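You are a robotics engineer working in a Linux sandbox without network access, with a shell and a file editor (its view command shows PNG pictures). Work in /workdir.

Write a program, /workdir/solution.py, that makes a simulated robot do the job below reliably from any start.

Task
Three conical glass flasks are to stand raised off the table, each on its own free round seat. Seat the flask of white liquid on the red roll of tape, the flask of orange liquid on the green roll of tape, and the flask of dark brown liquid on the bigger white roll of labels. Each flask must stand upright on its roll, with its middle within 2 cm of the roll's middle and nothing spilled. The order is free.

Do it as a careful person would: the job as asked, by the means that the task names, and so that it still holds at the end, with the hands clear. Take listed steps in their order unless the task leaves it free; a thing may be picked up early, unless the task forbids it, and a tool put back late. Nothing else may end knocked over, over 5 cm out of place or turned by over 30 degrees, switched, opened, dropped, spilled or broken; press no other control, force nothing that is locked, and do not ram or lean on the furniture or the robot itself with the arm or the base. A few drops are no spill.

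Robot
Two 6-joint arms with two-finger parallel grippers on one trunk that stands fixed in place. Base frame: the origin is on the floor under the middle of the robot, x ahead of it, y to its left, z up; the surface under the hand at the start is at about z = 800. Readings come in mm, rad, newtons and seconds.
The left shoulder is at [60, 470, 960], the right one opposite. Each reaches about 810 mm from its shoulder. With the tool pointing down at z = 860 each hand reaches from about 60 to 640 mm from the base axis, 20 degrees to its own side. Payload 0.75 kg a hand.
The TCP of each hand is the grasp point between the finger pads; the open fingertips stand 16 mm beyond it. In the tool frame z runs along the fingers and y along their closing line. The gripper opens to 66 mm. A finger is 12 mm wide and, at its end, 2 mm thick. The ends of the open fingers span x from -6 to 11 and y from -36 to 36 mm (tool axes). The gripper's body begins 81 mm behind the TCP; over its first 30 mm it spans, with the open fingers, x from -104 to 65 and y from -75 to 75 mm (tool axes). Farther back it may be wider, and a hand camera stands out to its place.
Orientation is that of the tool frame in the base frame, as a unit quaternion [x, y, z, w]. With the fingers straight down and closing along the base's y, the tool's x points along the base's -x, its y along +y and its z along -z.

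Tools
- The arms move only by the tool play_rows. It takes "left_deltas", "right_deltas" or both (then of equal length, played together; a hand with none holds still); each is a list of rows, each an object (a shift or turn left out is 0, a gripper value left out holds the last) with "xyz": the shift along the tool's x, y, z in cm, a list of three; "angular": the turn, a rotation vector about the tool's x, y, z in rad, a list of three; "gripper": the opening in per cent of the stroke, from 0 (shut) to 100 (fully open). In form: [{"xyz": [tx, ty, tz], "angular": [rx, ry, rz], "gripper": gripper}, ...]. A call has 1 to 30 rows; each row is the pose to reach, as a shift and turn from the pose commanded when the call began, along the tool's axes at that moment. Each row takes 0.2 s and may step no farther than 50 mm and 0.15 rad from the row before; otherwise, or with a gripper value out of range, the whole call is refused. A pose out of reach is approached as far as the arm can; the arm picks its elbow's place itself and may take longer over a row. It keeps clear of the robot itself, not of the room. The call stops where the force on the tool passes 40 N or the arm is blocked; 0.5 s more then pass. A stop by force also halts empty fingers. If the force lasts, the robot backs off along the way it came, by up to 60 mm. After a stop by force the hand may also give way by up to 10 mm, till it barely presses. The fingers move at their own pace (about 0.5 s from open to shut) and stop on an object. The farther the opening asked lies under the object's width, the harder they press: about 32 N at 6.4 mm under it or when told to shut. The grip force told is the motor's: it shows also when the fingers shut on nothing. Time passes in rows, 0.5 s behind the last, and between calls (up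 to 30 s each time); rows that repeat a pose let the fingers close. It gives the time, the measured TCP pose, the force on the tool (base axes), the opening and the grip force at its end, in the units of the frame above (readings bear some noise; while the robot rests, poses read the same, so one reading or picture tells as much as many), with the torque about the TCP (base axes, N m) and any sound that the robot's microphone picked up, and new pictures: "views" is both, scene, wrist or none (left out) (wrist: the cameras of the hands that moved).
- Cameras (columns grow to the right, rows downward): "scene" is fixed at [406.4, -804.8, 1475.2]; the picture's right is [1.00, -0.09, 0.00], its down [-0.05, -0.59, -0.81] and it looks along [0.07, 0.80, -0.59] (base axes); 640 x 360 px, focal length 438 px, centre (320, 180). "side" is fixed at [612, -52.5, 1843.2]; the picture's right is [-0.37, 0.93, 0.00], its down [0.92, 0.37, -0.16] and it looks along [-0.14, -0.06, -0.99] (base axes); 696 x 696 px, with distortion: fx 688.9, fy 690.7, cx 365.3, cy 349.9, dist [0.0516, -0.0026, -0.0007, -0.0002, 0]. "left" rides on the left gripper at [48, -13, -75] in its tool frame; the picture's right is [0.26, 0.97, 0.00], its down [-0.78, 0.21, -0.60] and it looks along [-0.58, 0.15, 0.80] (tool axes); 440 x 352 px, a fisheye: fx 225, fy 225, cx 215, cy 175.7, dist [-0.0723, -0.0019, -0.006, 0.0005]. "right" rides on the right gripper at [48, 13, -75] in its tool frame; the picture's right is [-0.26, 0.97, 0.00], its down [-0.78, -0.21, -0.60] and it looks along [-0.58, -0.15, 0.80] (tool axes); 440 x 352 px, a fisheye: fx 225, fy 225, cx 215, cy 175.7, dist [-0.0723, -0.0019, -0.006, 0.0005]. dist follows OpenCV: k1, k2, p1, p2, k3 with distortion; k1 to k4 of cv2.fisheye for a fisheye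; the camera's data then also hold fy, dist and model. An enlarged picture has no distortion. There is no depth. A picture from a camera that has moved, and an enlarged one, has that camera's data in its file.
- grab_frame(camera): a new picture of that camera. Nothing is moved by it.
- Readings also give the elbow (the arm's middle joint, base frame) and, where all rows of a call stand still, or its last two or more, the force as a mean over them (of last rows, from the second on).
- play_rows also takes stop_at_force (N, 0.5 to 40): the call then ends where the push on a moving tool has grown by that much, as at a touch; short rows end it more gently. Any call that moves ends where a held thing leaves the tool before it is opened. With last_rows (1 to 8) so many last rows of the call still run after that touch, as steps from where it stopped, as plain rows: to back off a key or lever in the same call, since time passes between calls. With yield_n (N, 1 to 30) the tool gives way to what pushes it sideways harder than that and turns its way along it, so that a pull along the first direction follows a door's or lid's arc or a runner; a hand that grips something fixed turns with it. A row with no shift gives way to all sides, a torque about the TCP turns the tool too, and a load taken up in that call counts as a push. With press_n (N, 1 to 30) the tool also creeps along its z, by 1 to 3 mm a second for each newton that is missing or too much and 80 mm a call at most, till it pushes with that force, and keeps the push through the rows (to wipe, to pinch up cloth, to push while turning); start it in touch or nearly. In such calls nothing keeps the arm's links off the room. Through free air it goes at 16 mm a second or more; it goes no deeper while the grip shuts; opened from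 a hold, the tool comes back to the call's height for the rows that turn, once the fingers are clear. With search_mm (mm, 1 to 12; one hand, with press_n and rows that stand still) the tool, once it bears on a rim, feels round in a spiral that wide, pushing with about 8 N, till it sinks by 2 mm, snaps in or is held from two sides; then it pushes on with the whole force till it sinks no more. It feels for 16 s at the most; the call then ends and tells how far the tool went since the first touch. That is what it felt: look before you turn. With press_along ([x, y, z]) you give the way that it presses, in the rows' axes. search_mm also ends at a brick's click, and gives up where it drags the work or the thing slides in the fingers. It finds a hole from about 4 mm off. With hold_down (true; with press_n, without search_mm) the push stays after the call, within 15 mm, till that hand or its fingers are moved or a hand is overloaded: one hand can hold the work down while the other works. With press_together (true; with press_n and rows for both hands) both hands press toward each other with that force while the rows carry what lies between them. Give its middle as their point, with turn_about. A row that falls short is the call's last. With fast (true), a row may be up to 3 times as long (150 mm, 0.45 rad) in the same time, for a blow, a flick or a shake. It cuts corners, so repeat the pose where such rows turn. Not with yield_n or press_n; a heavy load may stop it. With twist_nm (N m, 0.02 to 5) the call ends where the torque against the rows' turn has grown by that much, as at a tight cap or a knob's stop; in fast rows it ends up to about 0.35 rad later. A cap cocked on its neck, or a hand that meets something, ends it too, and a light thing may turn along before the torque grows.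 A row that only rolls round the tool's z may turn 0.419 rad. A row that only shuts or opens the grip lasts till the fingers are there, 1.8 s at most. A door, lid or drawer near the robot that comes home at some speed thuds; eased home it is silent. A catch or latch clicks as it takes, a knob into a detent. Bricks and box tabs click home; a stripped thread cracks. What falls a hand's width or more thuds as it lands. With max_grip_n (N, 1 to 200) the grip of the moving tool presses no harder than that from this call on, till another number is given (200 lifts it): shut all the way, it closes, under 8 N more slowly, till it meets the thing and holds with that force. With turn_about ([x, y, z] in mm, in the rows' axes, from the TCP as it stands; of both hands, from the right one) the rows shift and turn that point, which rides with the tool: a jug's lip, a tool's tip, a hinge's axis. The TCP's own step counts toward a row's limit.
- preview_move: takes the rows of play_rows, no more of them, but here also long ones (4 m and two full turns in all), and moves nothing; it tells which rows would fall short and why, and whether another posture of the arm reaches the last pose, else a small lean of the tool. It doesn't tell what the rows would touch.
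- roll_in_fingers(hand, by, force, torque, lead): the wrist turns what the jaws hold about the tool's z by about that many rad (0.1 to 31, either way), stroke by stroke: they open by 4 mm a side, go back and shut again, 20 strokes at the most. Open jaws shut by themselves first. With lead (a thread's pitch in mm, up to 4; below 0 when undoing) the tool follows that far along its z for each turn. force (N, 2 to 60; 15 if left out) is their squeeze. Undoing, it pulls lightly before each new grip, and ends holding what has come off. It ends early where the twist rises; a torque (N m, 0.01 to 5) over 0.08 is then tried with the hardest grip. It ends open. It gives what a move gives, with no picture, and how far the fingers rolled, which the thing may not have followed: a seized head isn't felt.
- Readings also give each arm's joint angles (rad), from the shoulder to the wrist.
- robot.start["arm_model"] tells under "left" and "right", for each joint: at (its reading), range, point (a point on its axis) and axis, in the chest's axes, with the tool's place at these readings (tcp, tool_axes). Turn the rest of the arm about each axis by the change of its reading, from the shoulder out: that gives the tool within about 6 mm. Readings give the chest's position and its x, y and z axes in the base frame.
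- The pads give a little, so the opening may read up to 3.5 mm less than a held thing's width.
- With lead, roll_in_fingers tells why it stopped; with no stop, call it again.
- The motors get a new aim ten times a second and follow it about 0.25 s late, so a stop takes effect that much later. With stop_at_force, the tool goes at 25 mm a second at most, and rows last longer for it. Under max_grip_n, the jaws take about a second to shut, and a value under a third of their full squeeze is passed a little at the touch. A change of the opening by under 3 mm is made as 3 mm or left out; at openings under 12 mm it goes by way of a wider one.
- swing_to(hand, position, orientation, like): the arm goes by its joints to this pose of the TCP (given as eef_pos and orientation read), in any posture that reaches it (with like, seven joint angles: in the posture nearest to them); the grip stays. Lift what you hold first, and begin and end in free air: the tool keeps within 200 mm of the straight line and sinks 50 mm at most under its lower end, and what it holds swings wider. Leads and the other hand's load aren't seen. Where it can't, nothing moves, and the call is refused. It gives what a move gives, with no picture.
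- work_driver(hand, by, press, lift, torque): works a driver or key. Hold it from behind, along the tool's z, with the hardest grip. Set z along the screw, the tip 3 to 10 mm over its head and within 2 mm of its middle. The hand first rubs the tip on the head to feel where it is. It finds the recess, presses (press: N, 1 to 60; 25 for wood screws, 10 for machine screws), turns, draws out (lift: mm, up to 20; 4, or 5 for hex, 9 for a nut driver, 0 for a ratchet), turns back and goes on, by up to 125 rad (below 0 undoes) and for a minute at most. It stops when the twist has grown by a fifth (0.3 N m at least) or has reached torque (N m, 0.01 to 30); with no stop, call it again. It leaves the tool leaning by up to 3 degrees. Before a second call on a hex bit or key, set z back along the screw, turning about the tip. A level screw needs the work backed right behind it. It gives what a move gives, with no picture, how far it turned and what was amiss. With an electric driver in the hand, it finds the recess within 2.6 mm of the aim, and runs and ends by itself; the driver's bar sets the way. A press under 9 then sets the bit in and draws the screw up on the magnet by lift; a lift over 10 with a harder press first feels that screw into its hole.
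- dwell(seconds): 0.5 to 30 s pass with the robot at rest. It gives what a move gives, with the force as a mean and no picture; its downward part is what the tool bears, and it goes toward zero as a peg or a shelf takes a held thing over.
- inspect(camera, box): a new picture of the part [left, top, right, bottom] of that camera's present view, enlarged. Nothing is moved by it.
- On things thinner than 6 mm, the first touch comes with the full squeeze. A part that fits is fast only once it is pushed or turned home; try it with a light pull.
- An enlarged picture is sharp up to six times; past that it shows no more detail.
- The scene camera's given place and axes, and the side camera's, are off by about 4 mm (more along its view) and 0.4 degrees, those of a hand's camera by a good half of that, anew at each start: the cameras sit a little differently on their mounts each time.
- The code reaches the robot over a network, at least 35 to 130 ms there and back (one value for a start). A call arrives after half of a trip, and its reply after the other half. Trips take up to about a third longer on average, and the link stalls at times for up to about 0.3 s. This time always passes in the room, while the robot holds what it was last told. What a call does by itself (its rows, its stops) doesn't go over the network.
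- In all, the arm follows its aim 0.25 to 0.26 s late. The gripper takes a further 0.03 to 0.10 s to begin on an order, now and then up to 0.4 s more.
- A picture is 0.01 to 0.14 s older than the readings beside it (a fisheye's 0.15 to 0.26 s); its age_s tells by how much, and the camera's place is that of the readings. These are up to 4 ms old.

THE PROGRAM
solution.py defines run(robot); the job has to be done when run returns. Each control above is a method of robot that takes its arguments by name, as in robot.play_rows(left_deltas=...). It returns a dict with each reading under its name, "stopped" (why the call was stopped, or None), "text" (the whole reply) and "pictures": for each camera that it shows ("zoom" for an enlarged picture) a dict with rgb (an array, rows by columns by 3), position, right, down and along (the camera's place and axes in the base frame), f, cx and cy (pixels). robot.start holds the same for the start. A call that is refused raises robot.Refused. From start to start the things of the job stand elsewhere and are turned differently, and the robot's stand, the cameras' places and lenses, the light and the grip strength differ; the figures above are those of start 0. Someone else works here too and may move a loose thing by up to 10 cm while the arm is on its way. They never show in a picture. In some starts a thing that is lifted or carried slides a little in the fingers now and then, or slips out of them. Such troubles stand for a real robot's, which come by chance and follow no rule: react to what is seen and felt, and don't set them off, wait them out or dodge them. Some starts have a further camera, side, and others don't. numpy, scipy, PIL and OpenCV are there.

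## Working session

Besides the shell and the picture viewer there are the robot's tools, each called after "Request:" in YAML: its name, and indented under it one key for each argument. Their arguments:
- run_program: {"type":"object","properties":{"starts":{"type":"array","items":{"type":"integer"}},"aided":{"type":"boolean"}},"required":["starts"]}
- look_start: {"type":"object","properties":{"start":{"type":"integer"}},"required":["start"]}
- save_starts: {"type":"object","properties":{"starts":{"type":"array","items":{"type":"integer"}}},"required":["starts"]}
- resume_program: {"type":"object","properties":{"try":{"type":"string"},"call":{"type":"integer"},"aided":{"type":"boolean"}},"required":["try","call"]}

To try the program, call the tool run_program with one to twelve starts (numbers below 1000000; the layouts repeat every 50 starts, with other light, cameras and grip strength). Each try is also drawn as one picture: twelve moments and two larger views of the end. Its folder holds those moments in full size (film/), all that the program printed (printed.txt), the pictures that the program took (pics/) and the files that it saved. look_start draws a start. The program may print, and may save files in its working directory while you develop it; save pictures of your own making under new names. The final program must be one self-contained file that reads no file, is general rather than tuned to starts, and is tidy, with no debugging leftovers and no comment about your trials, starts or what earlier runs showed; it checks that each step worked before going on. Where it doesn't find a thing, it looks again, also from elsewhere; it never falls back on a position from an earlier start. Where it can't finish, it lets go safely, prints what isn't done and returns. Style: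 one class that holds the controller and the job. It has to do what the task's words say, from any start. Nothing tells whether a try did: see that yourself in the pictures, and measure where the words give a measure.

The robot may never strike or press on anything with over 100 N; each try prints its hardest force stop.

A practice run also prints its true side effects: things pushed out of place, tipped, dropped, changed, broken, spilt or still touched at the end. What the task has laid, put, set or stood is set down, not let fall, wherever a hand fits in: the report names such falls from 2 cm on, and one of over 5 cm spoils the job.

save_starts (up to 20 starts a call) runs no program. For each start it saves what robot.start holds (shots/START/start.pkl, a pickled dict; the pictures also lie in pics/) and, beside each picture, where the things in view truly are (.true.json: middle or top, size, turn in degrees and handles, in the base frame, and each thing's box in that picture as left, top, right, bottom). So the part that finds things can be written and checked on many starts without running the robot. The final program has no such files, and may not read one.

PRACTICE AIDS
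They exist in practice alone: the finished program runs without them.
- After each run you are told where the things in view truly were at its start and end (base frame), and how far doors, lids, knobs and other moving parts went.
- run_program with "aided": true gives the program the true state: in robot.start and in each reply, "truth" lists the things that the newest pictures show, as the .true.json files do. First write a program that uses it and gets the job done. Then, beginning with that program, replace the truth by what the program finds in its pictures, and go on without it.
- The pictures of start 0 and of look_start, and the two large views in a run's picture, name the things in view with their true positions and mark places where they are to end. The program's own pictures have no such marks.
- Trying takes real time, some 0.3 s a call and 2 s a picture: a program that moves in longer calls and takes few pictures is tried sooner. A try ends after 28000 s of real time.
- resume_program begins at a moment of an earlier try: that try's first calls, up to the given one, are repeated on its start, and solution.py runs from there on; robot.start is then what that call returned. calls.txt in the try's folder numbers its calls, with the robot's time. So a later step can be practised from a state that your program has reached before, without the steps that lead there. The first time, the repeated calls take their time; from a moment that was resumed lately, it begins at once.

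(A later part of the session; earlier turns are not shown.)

Request:
run_program:
  starts: [100,103,107,111,114,118,122,125,129,133,136,141]
  aided: false

```text
start 100: the program ran to its end; ended at 145 s after 160 calls; force stops 0; side effects: none; picture: runs/016_start100/film.png
truly, at the start (base frame, mm): conical flask middle [420.0, 50.0, 872.0], turned -180.0 degrees; insulating tape middle [670.0, 151.0, 809.0], turned 8.0 degrees; conical flask middle [420.0, -100.0, 872.0], turned -180.0 degrees; insulating tape middle [662.0, -98.0, 809.0], turned -16.0 degrees; conical flask middle [420.0, -250.0, 872.0], turned -180.0 degrees; label roll middle [668.0, -319.0, 820.0], turned 169.0 degrees; pliers middle [550.0, -528.0, 808.0], turned -5.0 degrees; cross screwdriver middle [550.0, -600.0, 815.0], turned -170.0 degrees
truly, at the end (base frame, mm): conical flask middle [670.0, 149.0, 891.0], turned 177.0 degrees; conical flask middle [665.0, -99.0, 891.0], turned -168.0 degrees; insulating tape middle [663.0, -97.0, 809.0], turned -16.0 degrees; conical flask middle [669.0, -320.0, 912.0], turned 166.0 degrees; label roll middle [668.0, -319.0, 820.0], turned 169.0 degrees; pliers middle [550.0, -528.0, 808.0], turned -5.0 degrees; cross screwdriver middle [550.0, -600.0, 815.0], turned -170.0 degrees
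All three flasks are seated.

start 103: the program ran to its end; ended at 143 s after 160 calls; force stops 0; side effects: none; picture: runs/016_start103/film.png
truly, at the start (base frame, mm): conical flask middle [470.0, 150.0, 872.0], turned 180.0 degrees; insulating tape middle [629.0, 162.0, 809.0], turned -101.0 degrees; conical flask middle [470.0, 0.0, 872.0], turned 180.0 degrees; insulating tape middle [623.0, 22.0, 809.0], turned -71.0 degrees; conical flask middle [470.0, -150.0, 872.0], turned 180.0 degrees; label roll middle [730.0, -215.0, 820.0], turned 139.0 degrees
truly, at the end (base frame, mm): conical flask middle [628.0, 163.0, 891.0], turned -170.0 degrees; insulating tape middle [630.0, 162.0, 809.0], turned -100.0 degrees; conical flask middle [620.0, 20.0, 891.0], turned 165.0 degrees; insulating tape middle [624.0, 22.0, 809.0], turned -71.0 degrees; conical flask middle [729.0, -211.0, 912.0], turned -173.0 degrees; label roll middle [730.0, -215.0, 820.0], turned 139.0 degrees; cross screwdriver middle [600.0, -500.0, 815.0], turned -170.0 degrees; pliers middle [600.0, -428.0, 808.0], turned -5.0 degrees
All three flasks are seated.

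start 107: the program ran to its end; ended at 135 s after 155 calls; force stops 0; side effects: none; picture: runs/016_start107/film.png
truly, at the start (base frame, mm): conical flask middle [420.0, 150.0, 872.0], turned 180.0 degrees; insulating tape middle [628.0, 255.0, 809.0], turned -20.0 degrees; conical flask middle [420.0, 0.0, 872.0], turned 180.0 degrees; insulating tape middle [576.0, -106.0, 809.0], turned 125.0 degrees; conical flask middle [420.0, -150.0, 872.0], turned 180.0 degrees; label roll middle [689.0, -104.0, 820.0], turned 98.0 degrees
truly, at the end (base frame, mm): conical flask middle [627.0, 252.0, 891.0], turned -155.0 degrees; insulating tape middle [630.0, 253.0, 809.0], turned -18.0 degrees; conical flask middle [578.0, -109.0, 891.0], turned 160.0 degrees; insulating tape middle [575.0, -106.0, 809.0], turned 124.0 degrees; conical flask middle [690.0, -109.0, 912.0], turned -174.0 degrees; label roll middle [689.0, -104.0, 820.0], turned 98.0 degrees; cross screwdriver middle [550.0, -500.0, 815.0], turned -170.0 degrees; pliers middle [550.0, -428.0, 808.0], turned -5.0 degrees
All three flasks are seated.

start 111: the program ran to its end; ended at 139 s after 155 calls; force stops 0; side effects: none; picture: runs/016_start111/film.png
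truly, at the start (base frame, mm): conical flask middle [420.0, 150.0, 872.0], turned 180.0 degrees; insulating tape middle [617.0, 230.0, 809.0], turned 23.0 degrees; conical flask middle [420.0, 0.0, 872.0], turned 180.0 degrees; insulating tape middle [551.0, 53.0, 809.0], turned -139.0 degrees; conical flask middle [420.0, -150.0, 872.0], turned 180.0 degrees; label roll middle [628.0, -62.0, 820.0], turned -174.0 degrees
truly, at the end (base frame, mm): conical flask middle [616.0, 232.0, 891.0], turned -162.0 degrees; insulating tape middle [618.0, 229.0, 809.0], turned 23.0 degrees; conical flask middle [552.0, 48.0, 891.0], turned -168.0 degrees; conical flask middle [633.0, -62.0, 912.0], turned -162.0 degrees; label roll middle [628.0, -62.0, 820.0], turned -174.0 degrees; cross screwdriver middle [550.0, -500.0, 815.0], turned -170.0 degrees; pliers middle [550.0, -428.0, 808.0], turned -5.0 degrees
All three flasks are seated.

start 114: the program ran to its end; ended at 147 s after 159 calls; force stops 0; side effects: none; picture: runs/016_start114/film.png
truly, at the start (base frame, mm): conical flask middle [420.0, 200.0, 872.0], turned 180.0 degrees; insulating tape middle [518.0, 317.0, 809.0], turned 56.0 degrees; conical flask middle [420.0, 50.0, 872.0], turned 180.0 degrees; insulating tape middle [592.0, 64.0, 809.0], turned -131.0 degrees; conical flask middle [420.0, -100.0, 872.0], turned 180.0 degrees; label roll middle [611.0, -156.0, 820.0], turned 60.0 degrees
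truly, at the end (base frame, mm): conical flask middle [517.0, 315.0, 891.0], turned -162.0 degrees; conical flask middle [593.0, 61.0, 891.0], turned -174.0 degrees; conical flask middle [613.0, -157.0, 912.0], turned 164.0 degrees; label roll middle [611.0, -156.0, 820.0], turned 60.0 degrees; cross screwdriver middle [550.0, -450.0, 815.0], turned -170.0 degrees; pliers middle [550.0, -378.0, 808.0], turned -5.0 degrees
All three flasks are seated.

start 118: the program ran to its end; ended at 139 s after 162 calls; force stops 0; side effects: none; picture: runs/016_start118/film.png
truly, at the start (base frame, mm): conical flask middle [420.0, 50.0, 872.0], turned 180.0 degrees; insulating tape middle [609.0, 76.0, 809.0], turned 122.0 degrees; conical flask middle [420.0, -100.0, 872.0], turned 180.0 degrees; insulating tape middle [551.0, -28.0, 809.0], turned 69.0 degrees; conical flask middle [420.0, -250.0, 872.0], turned 180.0 degrees; label roll middle [644.0, -149.0, 820.0], turned 165.0 degrees
truly, at the end (base frame, mm): conical flask middle [610.0, 78.0, 891.0], turned -178.0 degrees; insulating tape middle [610.0, 76.0, 809.0], turned 122.0 degrees; conical flask middle [552.0, -27.0, 891.0], turned 175.0 degrees; conical flask middle [643.0, -148.0, 912.0], turned -176.0 degrees; label roll middle [644.0, -149.0, 820.0], turned 165.0 degrees; pliers middle [550.0, -528.0, 808.0], turned -5.0 degrees; cross screwdriver middle [550.0, -600.0, 815.0], turned -170.0 degrees; sponge middle [450.0, 790.0, 816.0]; tongs middle [646.0, 615.0, 815.0], turned -175.0 degrees
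All three flasks are seated.

start 122: the program ran to its end; ended at 140 s after 158 calls; force stops 0; side effects: none; picture: runs/016_start122/film.png
truly, at the start (base frame, mm): conical flask middle [420.0, 50.0, 872.0], turned 180.0 degrees; insulating tape middle [672.0, 102.0, 809.0], turned -35.0 degrees; conical flask middle [420.0, -100.0, 872.0], turned 180.0 degrees; insulating tape middle [646.0, -83.0, 809.0], turned 163.0 degrees; conical flask middle [420.0, -250.0, 872.0], turned 180.0 degrees; label roll middle [601.0, -201.0, 820.0], turned -139.0 degrees; pliers middle [550.0, -528.0, 808.0], turned -5.0 degrees; glass beaker middle [750.0, -100.0, 850.0], turned 180.0 degrees
truly, at the end (base frame, mm): conical flask middle [672.0, 105.0, 891.0], turned 174.0 degrees; conical flask middle [644.0, -82.0, 891.0], turned -167.0 degrees; insulating tape middle [645.0, -84.0, 809.0], turned 163.0 degrees; conical flask middle [601.0, -200.0, 912.0], turned 176.0 degrees; label roll middle [601.0, -201.0, 820.0], turned -139.0 degrees; pliers middle [550.0, -528.0, 808.0], turned -5.0 degrees; cross screwdriver middle [550.0, -600.0, 815.0], turned -170.0 degrees; sponge middle [450.0, 790.0, 816.0]
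All three flasks are seated.

start 125: the program ran to its end; ended at 133 s after 155 calls; force stops 0; side effects: none; picture: runs/016_start125/film.png
truly, at the start (base frame, mm): conical flask middle [420.0, 50.0, 872.0], turned 180.0 degrees; insulating tape middle [614.0, 67.0, 809.0], turned -116.0 degrees; conical flask middle [420.0, -100.0, 872.0], turned 180.0 degrees; insulating tape middle [658.0, -124.0, 809.0], turned -74.0 degrees; conical flask middle [420.0, -250.0, 872.0], turned 180.0 degrees; label roll middle [609.0, -300.0, 820.0], turned -40.0 degrees; pliers middle [550.0, -528.0, 808.0], turned -5.0 degrees
truly, at the end (base frame, mm): conical flask middle [610.0, 67.0, 891.0], turned 174.0 degrees; conical flask middle [657.0, -127.0, 891.0], turned -177.0 degrees; insulating tape middle [659.0, -123.0, 809.0], turned -73.0 degrees; conical flask middle [606.0, -300.0, 912.0], turned 168.0 degrees; label roll middle [609.0, -300.0, 820.0], turned -40.0 degrees; pliers middle [550.0, -528.0, 808.0], turned -5.0 degrees; cross screwdriver middle [550.0, -600.0, 815.0], turned -170.0 degrees
All three flasks are seated.

start 129: the program ran to its end; ended at 144 s after 158 calls; force stops 0; side effects: none; picture: runs/016_start129/film.png
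truly, at the start (base frame, mm): conical flask middle [420.0, 150.0, 872.0], turned 180.0 degrees; insulating tape middle [664.0, 161.0, 809.0], turned -35.0 degrees; conical flask middle [420.0, 0.0, 872.0], turned 180.0 degrees; insulating tape middle [539.0, 93.0, 809.0], turned 27.0 degrees; conical flask middle [420.0, -150.0, 872.0], turned 180.0 degrees; label roll middle [608.0, -130.0, 820.0], turned 23.0 degrees
truly, at the end (base frame, mm): conical flask middle [672.0, 152.0, 891.0], turned 169.0 degrees; insulating tape middle [664.0, 160.0, 809.0], turned -35.0 degrees; conical flask middle [534.0, 94.0, 891.0], turned -167.0 degrees; insulating tape middle [539.0, 93.0, 809.0], turned 27.0 degrees; conical flask middle [608.0, -131.0, 912.0], turned 172.0 degrees; label roll middle [608.0, -130.0, 820.0], turned 23.0 degrees; cross screwdriver middle [550.0, -500.0, 815.0], turned -170.0 degrees; pliers middle [550.0, -428.0, 808.0], turned -5.0 degrees
All three flasks are seated.

start 133: the program ran to its end; ended at 136 s after 159 calls; force stops 0; side effects: none; picture: runs/016_start133/film.png
truly, at the start (base frame, mm): conical flask middle [420.0, 100.0, 872.0], turned -180.0 degrees; insulating tape middle [548.0, 182.0, 809.0], turned 154.0 degrees; conical flask middle [420.0, -50.0, 872.0], turned -180.0 degrees; insulating tape middle [528.0, -141.0, 809.0], turned -146.0 degrees; conical flask middle [420.0, -200.0, 872.0], turned -180.0 degrees; label roll middle [529.0, -342.0, 820.0], turned -47.0 degrees; pliers middle [550.0, -478.0, 808.0], turned -5.0 degrees
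truly, at the end (base frame, mm): conical flask middle [546.0, 183.0, 891.0], turned -165.0 degrees; insulating tape middle [547.0, 182.0, 809.0], turned 154.0 degrees; conical flask middle [528.0, -140.0, 891.0], turned 161.0 degrees; insulating tape middle [528.0, -142.0, 809.0], turned -146.0 degrees; conical flask middle [528.0, -342.0, 912.0], turned 159.0 degrees; label roll middle [529.0, -342.0, 820.0], turned -47.0 degrees; pliers middle [550.0, -478.0, 808.0], turned -5.0 degrees; cross screwdriver middle [550.0, -550.0, 815.0], turned -170.0 degrees; sponge middle [450.0, 840.0, 816.0]
All three flasks are seated.

start 136: the program ran to its end; ended at 155 s after 164 calls; force stops 0; side effects: none; picture: runs/016_start136/film.png
truly, at the start (base frame, mm): conical flask middle [420.0, 150.0, 872.0], turned 180.0 degrees; insulating tape middle [598.0, 193.0, 809.0], turned -108.0 degrees; conical flask middle [420.0, 0.0, 872.0], turned 180.0 degrees; insulating tape middle [584.0, 56.0, 809.0], turned 144.0 degrees; conical flask middle [420.0, -150.0, 872.0], turned 180.0 degrees; label roll middle [531.0, -62.0, 820.0], turned 0.0 degrees
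truly, at the end (base frame, mm): conical flask middle [599.0, 192.0, 891.0], turned -167.0 degrees; conical flask middle [581.0, 54.0, 891.0], turned -164.0 degrees; conical flask middle [527.0, -63.0, 912.0], turned -169.0 degrees; label roll middle [531.0, -62.0, 820.0], turned 0.0 degrees; cross screwdriver middle [550.0, -500.0, 815.0], turned -170.0 degrees; pliers middle [550.0, -428.0, 808.0], turned -5.0 degrees
All three flasks are seated.

start 141: the program ran to its end; ended at 192 s after 228 calls; force stops 0; side effects: none; picture: runs/016_start141/film.png
truly, at the start (base frame, mm): conical flask middle [470.0, 150.0, 872.0], turned -180.0 degrees; insulating tape middle [598.0, 269.0, 809.0], turned -44.0 degrees; conical flask middle [470.0, 0.0, 872.0], turned -180.0 degrees; insulating tape middle [647.0, -35.0, 809.0], turned 170.0 degrees; conical flask middle [470.0, -150.0, 872.0], turned -180.0 degrees; label roll middle [601.0, -201.0, 820.0], turned -170.0 degrees; sponge middle [500.0, 890.0, 816.0]; tongs middle [695.0, 715.0, 815.0], turned -175.0 degrees
truly, at the end (base frame, mm): conical flask middle [597.0, 269.0, 891.0], turned -160.0 degrees; insulating tape middle [598.0, 269.0, 809.0], turned -43.0 degrees; conical flask middle [645.0, -35.0, 891.0], turned -168.0 degrees; insulating tape middle [646.0, -36.0, 809.0], turned 170.0 degrees; conical flask middle [599.0, -204.0, 912.0], turned 153.0 degrees; label roll middle [601.0, -201.0, 820.0], turned -171.0 degrees; cross screwdriver middle [600.0, -500.0, 815.0], turned -170.0 degrees; pliers middle [600.0, -428.0, 808.0], turned -5.0 degrees
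Setback of the left hand: the flask has slid in the fingers
Setback of the right hand: the flask has slid in the fingers
All three flasks are seated.
```

View /workdir/runs/016_start141/film.png

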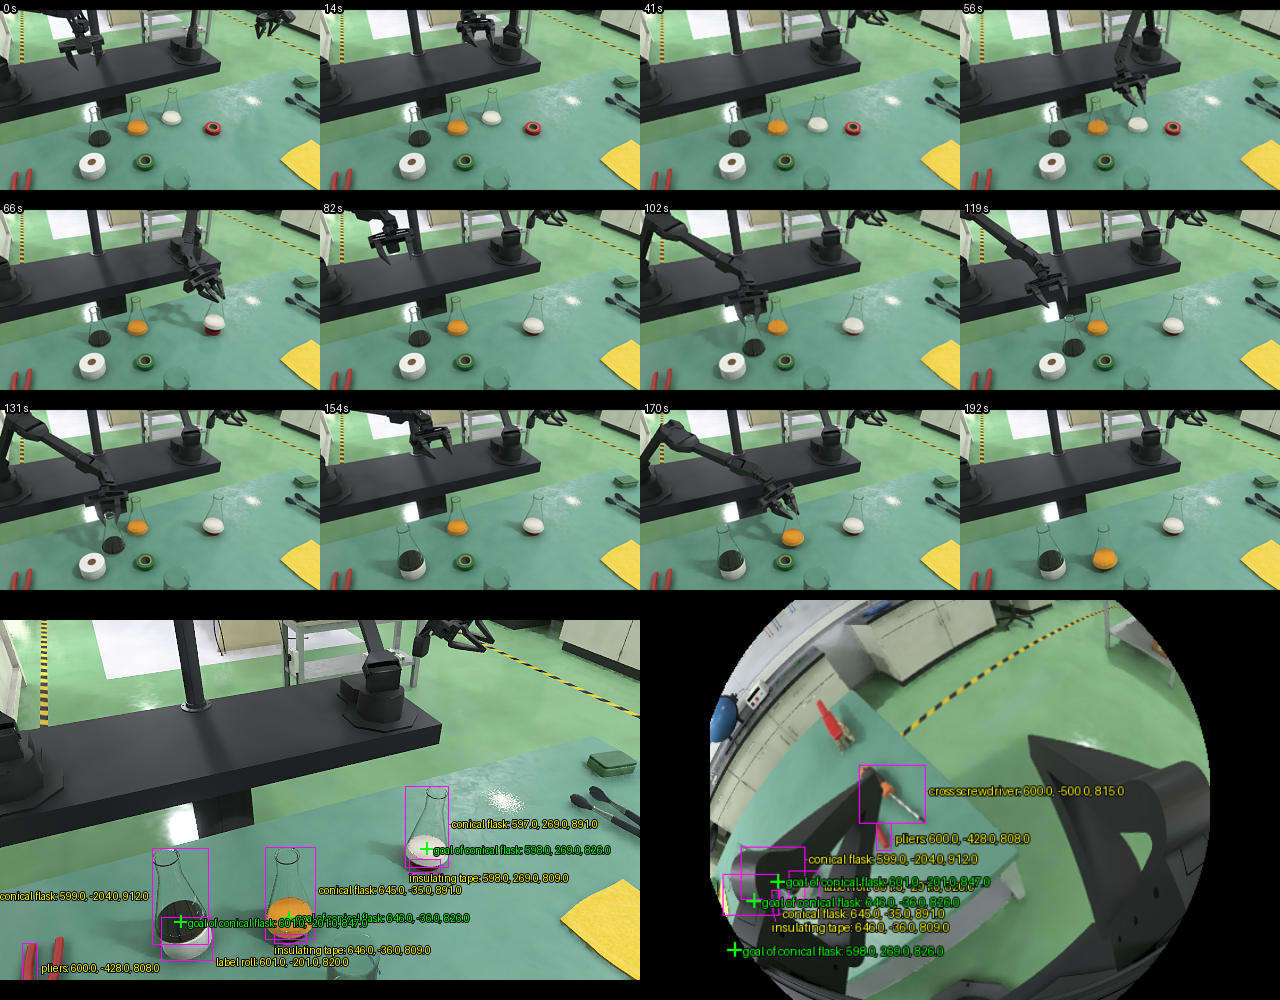

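View /workdir/runs/016_start122/film.png

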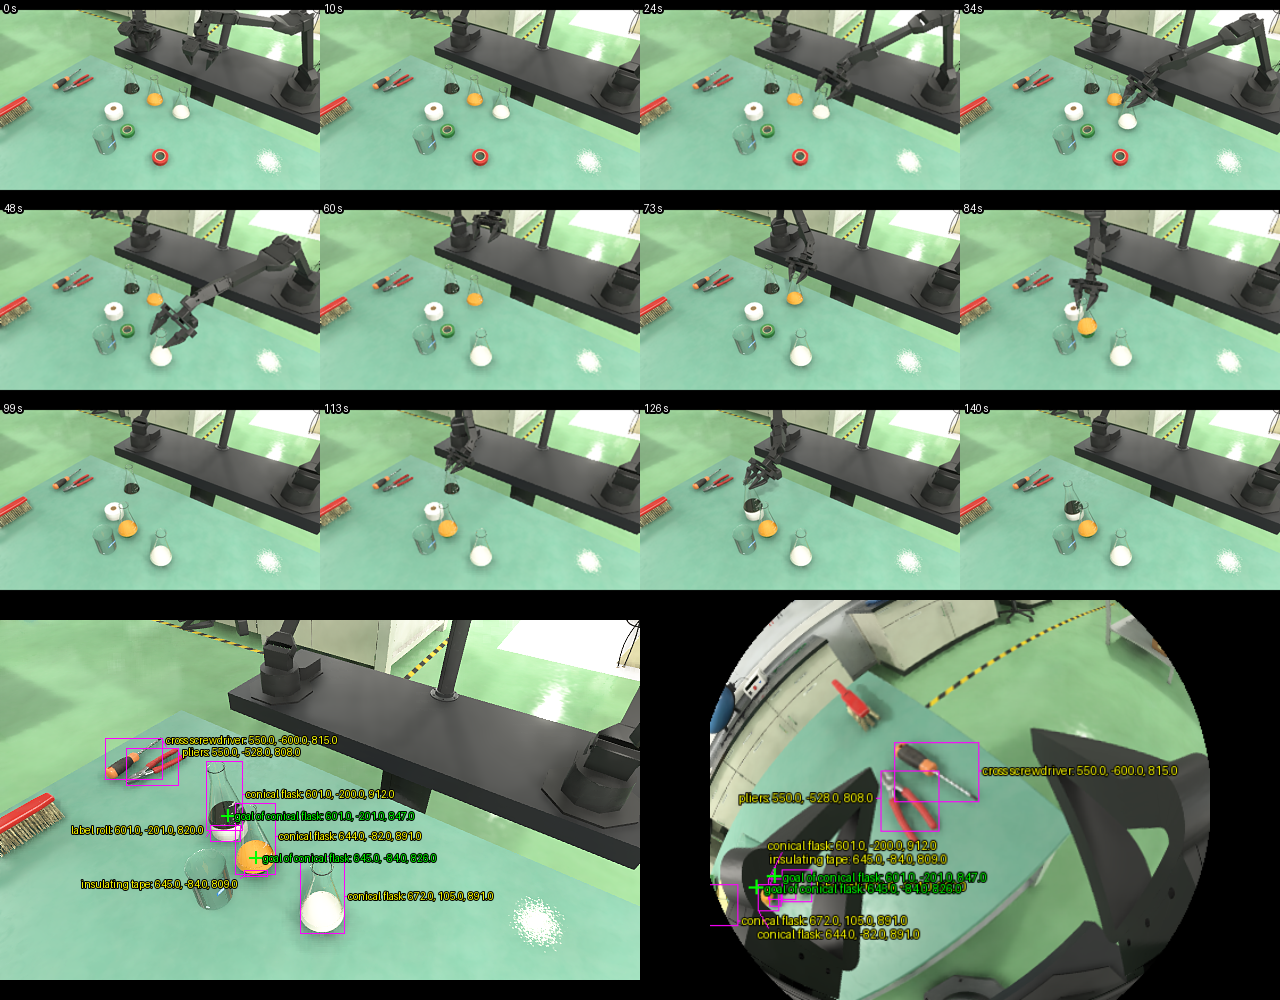

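Request:
run_program:
  starts: [1201,1202,1204,1205,1206,1208,1209,1210,1212,1213,1215,1216]
  aided: false

```text
start 1201: the program ran to its end; ended at 208 s after 236 calls; force stops 0; side effects: insulating tape was pushed out of place; picture: runs/017_start1201/film.png
truly, at the start (base frame, mm): conical flask middle [420.0, 150.0, 872.0], turned -180.0 degrees; insulating tape middle [470.0, 267.0, 809.0], turned 112.0 degrees; conical flask middle [420.0, 0.0, 872.0], turned -180.0 degrees; insulating tape middle [581.0, 24.0, 809.0], turned -67.0 degrees; conical flask middle [420.0, -150.0, 872.0], turned -180.0 degrees; label roll middle [551.0, -288.0, 820.0], turned -76.0 degrees
truly, at the end (base frame, mm): conical flask middle [470.0, 341.0, 891.0], turned -142.0 degrees; insulating tape middle [470.0, 342.0, 809.0], turned 113.0 degrees; conical flask middle [578.0, 24.0, 891.0], turned 176.0 degrees; insulating tape middle [581.0, 25.0, 809.0], turned -67.0 degrees; conical flask middle [554.0, -289.0, 912.0], turned 157.0 degrees; label roll middle [551.0, -288.0, 820.0], turned -76.0 degrees; cross screwdriver middle [550.0, -500.0, 815.0], turned -170.0 degrees; pliers middle [550.0, -428.0, 808.0], turned -5.0 degrees
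Setback of the left hand: the flask has slid in the fingers
Setback of the left hand: the flask has slid in the fingers
All three flasks are seated.

start 1202: the program ran to its end; ended at 188 s after 194 calls; force stops 0; side effects: none; picture: runs/017_start1202/film.png
truly, at the start (base frame, mm): conical flask middle [420.0, 150.0, 872.0], turned 180.0 degrees; insulating tape middle [541.0, 105.0, 809.0], turned -140.0 degrees; conical flask middle [420.0, 0.0, 872.0], turned 180.0 degrees; insulating tape middle [610.0, -10.0, 809.0], turned -7.0 degrees; conical flask middle [420.0, -150.0, 872.0], turned 180.0 degrees; label roll middle [661.0, -175.0, 820.0], turned 156.0 degrees
truly, at the end (base frame, mm): conical flask middle [539.0, 106.0, 891.0], turned -176.0 degrees; insulating tape middle [542.0, 104.0, 809.0], turned -140.0 degrees; conical flask middle [611.0, -13.0, 891.0], turned 151.0 degrees; insulating tape middle [612.0, -12.0, 809.0], turned -9.0 degrees; conical flask middle [660.0, -173.0, 912.0], turned 171.0 degrees; label roll middle [661.0, -175.0, 820.0], turned 156.0 degrees; cross screwdriver middle [550.0, -500.0, 815.0], turned -170.0 degrees; pliers middle [550.0, -428.0, 808.0], turned -5.0 degrees
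Setback of the left hand: the flask has slid in the fingers
All three flasks are seated.

start 1204: the program ran to its end; ended at 143 s after 172 calls; force stops 0; side effects: none; picture: runs/017_start1204/film.png
truly, at the start (base frame, mm): conical flask middle [420.0, 100.0, 872.0], turned 180.0 degrees; insulating tape middle [661.0, 105.0, 809.0], turned 128.0 degrees; conical flask middle [420.0, -50.0, 872.0], turned 180.0 degrees; insulating tape middle [525.0, -134.0, 809.0], turned 21.0 degrees; conical flask middle [420.0, -200.0, 872.0], turned 180.0 degrees; label roll middle [551.0, -293.0, 820.0], turned 44.0 degrees
truly, at the end (base frame, mm): conical flask middle [656.0, 107.0, 891.0], turned 170.0 degrees; insulating tape middle [659.0, 103.0, 809.0], turned 128.0 degrees; conical flask middle [524.0, -135.0, 891.0], turned 167.0 degrees; insulating tape middle [526.0, -135.0, 809.0], turned 22.0 degrees; conical flask middle [550.0, -293.0, 912.0], turned 162.0 degrees; label roll middle [551.0, -293.0, 820.0], turned 44.0 degrees; pliers middle [550.0, -478.0, 808.0], turned -5.0 degrees; cross screwdriver middle [550.0, -550.0, 815.0], turned -170.0 degrees; sponge middle [450.0, 840.0, 816.0]
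All three flasks are seated.

start 1205: the program ran to its end; ended at 140 s after 154 calls; force stops 0; side effects: none; picture: runs/017_start1205/film.png
truly, at the start (base frame, mm): conical flask middle [420.0, 200.0, 872.0], turned 180.0 degrees; insulating tape middle [520.0, 122.0, 809.0], turned 39.0 degrees; conical flask middle [420.0, 50.0, 872.0], turned 180.0 degrees; insulating tape middle [568.0, 33.0, 809.0], turned -179.0 degrees; conical flask middle [420.0, -100.0, 872.0], turned 180.0 degrees; label roll middle [524.0, -74.0, 820.0], turned 101.0 degrees
truly, at the end (base frame, mm): conical flask middle [518.0, 124.0, 891.0], turned 168.0 degrees; insulating tape middle [521.0, 122.0, 809.0], turned 40.0 degrees; conical flask middle [565.0, 35.0, 891.0], turned 176.0 degrees; insulating tape middle [567.0, 33.0, 809.0], turned -179.0 degrees; conical flask middle [524.0, -78.0, 912.0], turned 175.0 degrees; label roll middle [524.0, -74.0, 820.0], turned 101.0 degrees; cross screwdriver middle [550.0, -450.0, 815.0], turned -170.0 degrees; pliers middle [550.0, -378.0, 808.0], turned -5.0 degrees
All three flasks are seated.

start 1206: the program ran to its end; ended at 167 s after 188 calls; force stops 0; side effects: none; picture: runs/017_start1206/film.png
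truly, at the start (base frame, mm): conical flask middle [420.0, 50.0, 872.0], turned 180.0 degrees; insulating tape middle [660.0, 151.0, 809.0], turned 93.0 degrees; conical flask middle [420.0, -100.0, 872.0], turned 180.0 degrees; insulating tape middle [531.0, 35.0, 809.0], turned -2.0 degrees; conical flask middle [420.0, -250.0, 872.0], turned 180.0 degrees; label roll middle [674.0, -191.0, 820.0], turned 1.0 degrees
truly, at the end (base frame, mm): conical flask middle [660.0, 151.0, 891.0], turned -172.0 degrees; conical flask middle [528.0, 35.0, 891.0], turned -161.0 degrees; insulating tape middle [533.0, 36.0, 809.0], turned -3.0 degrees; conical flask middle [670.0, -194.0, 912.0], turned -153.0 degrees; label roll middle [674.0, -191.0, 820.0], turned 1.0 degrees; pliers middle [550.0, -528.0, 808.0], turned -5.0 degrees; cross screwdriver middle [550.0, -600.0, 815.0], turned -170.0 degrees; sponge middle [450.0, 790.0, 816.0]; tongs middle [646.0, 615.0, 815.0], turned -175.0 degrees
Setback of the right hand: the flask has slid in the fingers
All three flasks are seated.

start 1208: the program ran to its end; ended at 136 s after 153 calls; force stops 0; side effects: none; picture: runs/017_start1208/film.png
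truly, at the start (base frame, mm): conical flask middle [420.0, 100.0, 872.0], turned -180.0 degrees; insulating tape middle [529.0, 58.0, 809.0], turned 79.0 degrees; conical flask middle [420.0, -50.0, 872.0], turned -180.0 degrees; insulating tape middle [548.0, -64.0, 809.0], turned 0.0 degrees; conical flask middle [420.0, -200.0, 872.0], turned -180.0 degrees; label roll middle [620.0, -263.0, 820.0], turned 80.0 degrees; pliers middle [550.0, -478.0, 808.0], turned -5.0 degrees; cross screwdriver middle [550.0, -550.0, 815.0], turned -170.0 degrees
truly, at the end (base frame, mm): conical flask middle [530.0, 59.0, 891.0], turned -175.0 degrees; insulating tape middle [532.0, 56.0, 809.0], turned 80.0 degrees; conical flask middle [546.0, -64.0, 891.0], turned 170.0 degrees; insulating tape middle [550.0, -68.0, 809.0], turned 0.0 degrees; conical flask middle [624.0, -267.0, 912.0], turned 163.0 degrees; label roll middle [620.0, -263.0, 820.0], turned 80.0 degrees; pliers middle [550.0, -478.0, 808.0], turned -5.0 degrees; cross screwdriver middle [550.0, -550.0, 815.0], turned -170.0 degrees
All three flasks are seated.

start 1209: the program ran to its end; ended at 143 s after 160 calls; force stops 0; side effects: none; picture: runs/017_start1209/film.png
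truly, at the start (base frame, mm): conical flask middle [420.0, 150.0, 872.0], turned 180.0 degrees; insulating tape middle [598.0, 256.0, 809.0], turned -145.0 degrees; conical flask middle [420.0, 0.0, 872.0], turned 180.0 degrees; insulating tape middle [656.0, 61.0, 809.0], turned 76.0 degrees; conical flask middle [420.0, -150.0, 872.0], turned 180.0 degrees; label roll middle [649.0, -216.0, 820.0], turned -147.0 degrees
truly, at the end (base frame, mm): conical flask middle [597.0, 258.0, 891.0], turned -161.0 degrees; insulating tape middle [597.0, 257.0, 809.0], turned -146.0 degrees; conical flask middle [656.0, 62.0, 891.0], turned 175.0 degrees; insulating tape middle [654.0, 62.0, 809.0], turned 76.0 degrees; conical flask middle [647.0, -214.0, 912.0], turned 162.0 degrees; label roll middle [649.0, -216.0, 820.0], turned -147.0 degrees; cross screwdriver middle [550.0, -500.0, 815.0], turned -170.0 degrees; pliers middle [550.0, -428.0, 808.0], turned -5.0 degrees
All three flasks are seated.

start 1210: the program ran to its end; ended at 191 s after 219 calls; force stops 0; side effects: none; picture: runs/017_start1210/film.png
truly, at the start (base frame, mm): conical flask middle [420.0, 150.0, 872.0], turned -180.0 degrees; insulating tape middle [503.0, 250.0, 809.0], turned 34.0 degrees; conical flask middle [420.0, 0.0, 872.0], turned -180.0 degrees; insulating tape middle [532.0, 131.0, 809.0], turned -15.0 degrees; conical flask middle [420.0, -150.0, 872.0], turned -180.0 degrees; label roll middle [615.0, -178.0, 820.0], turned 130.0 degrees
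truly, at the end (base frame, mm): conical flask middle [506.0, 250.0, 891.0], turned -163.0 degrees; conical flask middle [536.0, 130.0, 891.0], turned -144.0 degrees; insulating tape middle [533.0, 131.0, 809.0], turned -15.0 degrees; conical flask middle [615.0, -177.0, 912.0], turned 168.0 degrees; label roll middle [615.0, -178.0, 820.0], turned 130.0 degrees; cross screwdriver middle [550.0, -500.0, 815.0], turned -170.0 degrees; pliers middle [550.0, -428.0, 808.0], turned -5.0 degrees
Setback of the left hand: the flask has slid in the fingers
Setback of the left hand: the flask has slid in the fingers
All three flasks are seated.

start 1212: the program ran to its end; ended at 138 s after 158 calls; force stops 0; side effects: none; picture: runs/017_start1212/film.png
truly, at the start (base frame, mm): conical flask middle [470.0, 200.0, 872.0], turned 180.0 degrees; insulating tape middle [671.0, 318.0, 809.0], turned 84.0 degrees; conical flask middle [470.0, 50.0, 872.0], turned 180.0 degrees; insulating tape middle [686.0, 111.0, 809.0], turned 98.0 degrees; conical flask middle [470.0, -100.0, 872.0], turned 180.0 degrees; label roll middle [521.0, -208.0, 820.0], turned 27.0 degrees
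truly, at the end (base frame, mm): conical flask middle [674.0, 313.0, 891.0], turned -161.0 degrees; insulating tape middle [675.0, 317.0, 809.0], turned 84.0 degrees; conical flask middle [687.0, 110.0, 891.0], turned 170.0 degrees; insulating tape middle [687.0, 115.0, 809.0], turned 97.0 degrees; conical flask middle [519.0, -209.0, 912.0], turned 166.0 degrees; label roll middle [521.0, -208.0, 820.0], turned 27.0 degrees; cross screwdriver middle [600.0, -450.0, 815.0], turned -170.0 degrees
All three flasks are seated.

start 1213: the program ran to its end; ended at 178 s after 192 calls; force stops 0; side effects: none; picture: runs/017_start1213/film.png
truly, at the start (base frame, mm): conical flask middle [470.0, 100.0, 872.0], turned -180.0 degrees; insulating tape middle [560.0, 173.0, 809.0], turned -81.0 degrees; conical flask middle [470.0, -50.0, 872.0], turned -180.0 degrees; insulating tape middle [657.0, -98.0, 809.0], turned -5.0 degrees; conical flask middle [470.0, -200.0, 872.0], turned -180.0 degrees; label roll middle [641.0, -263.0, 820.0], turned 54.0 degrees
truly, at the end (base frame, mm): conical flask middle [559.0, 172.0, 891.0], turned -170.0 degrees; insulating tape middle [561.0, 173.0, 809.0], turned -81.0 degrees; conical flask middle [658.0, -98.0, 891.0], turned -170.0 degrees; insulating tape middle [657.0, -97.0, 809.0], turned -5.0 degrees; conical flask middle [639.0, -262.0, 912.0], turned 167.0 degrees; label roll middle [641.0, -263.0, 820.0], turned 54.0 degrees; pliers middle [600.0, -478.0, 808.0], turned -5.0 degrees; cross screwdriver middle [600.0, -550.0, 815.0], turned -170.0 degrees; sponge middle [500.0, 840.0, 816.0]
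Setback of the left hand: the flask has slid in the fingers
All three flasks are seated.

start 1215: the program ran to its end; ended at 143 s after 155 calls; force stops 0; side effects: none; picture: runs/017_start1215/film.png
truly, at the start (base frame, mm): conical flask middle [420.0, 250.0, 872.0], turned 180.0 degrees; insulating tape middle [571.0, 179.0, 809.0], turned 95.0 degrees; conical flask middle [420.0, 100.0, 872.0], turned 180.0 degrees; insulating tape middle [664.0, 140.0, 809.0], turned 170.0 degrees; conical flask middle [420.0, -50.0, 872.0], turned 180.0 degrees; label roll middle [629.0, -38.0, 820.0], turned 128.0 degrees
truly, at the end (base frame, mm): conical flask middle [572.0, 179.0, 891.0], turned -178.0 degrees; insulating tape middle [573.0, 178.0, 809.0], turned 94.0 degrees; conical flask middle [665.0, 140.0, 891.0], turned 178.0 degrees; insulating tape middle [666.0, 139.0, 809.0], turned 170.0 degrees; conical flask middle [628.0, -38.0, 912.0], turned -165.0 degrees; label roll middle [629.0, -38.0, 820.0], turned 128.0 degrees; cross screwdriver middle [550.0, -400.0, 815.0], turned -170.0 degrees; pliers middle [550.0, -328.0, 808.0], turned -5.0 degrees
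All three flasks are seated.

start 1216: the program ran to its end; ended at 142 s after 156 calls; force stops 0; side effects: none; picture: runs/017_start1216/film.png
truly, at the start (base frame, mm): conical flask middle [420.0, 100.0, 872.0], turned 180.0 degrees; insulating tape middle [544.0, 30.0, 809.0], turned 91.0 degrees; conical flask middle [420.0, -50.0, 872.0], turned 180.0 degrees; insulating tape middle [551.0, -70.0, 809.0], turned -45.0 degrees; conical flask middle [420.0, -200.0, 872.0], turned 180.0 degrees; label roll middle [590.0, -345.0, 820.0], turned -88.0 degrees
truly, at the end (base frame, mm): conical flask middle [542.0, 32.0, 891.0], turned -177.0 degrees; insulating tape middle [544.0, 29.0, 809.0], turned 92.0 degrees; conical flask middle [552.0, -70.0, 891.0], turned 170.0 degrees; insulating tape middle [552.0, -71.0, 809.0], turned -45.0 degrees; conical flask middle [590.0, -345.0, 912.0], turned 157.0 degrees; label roll middle [590.0, -345.0, 820.0], turned -88.0 degrees; pliers middle [550.0, -478.0, 808.0], turned -5.0 degrees; cross screwdriver middle [550.0, -550.0, 815.0], turned -170.0 degrees; sponge middle [450.0, 840.0, 816.0]
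All three flasks are seated.
```

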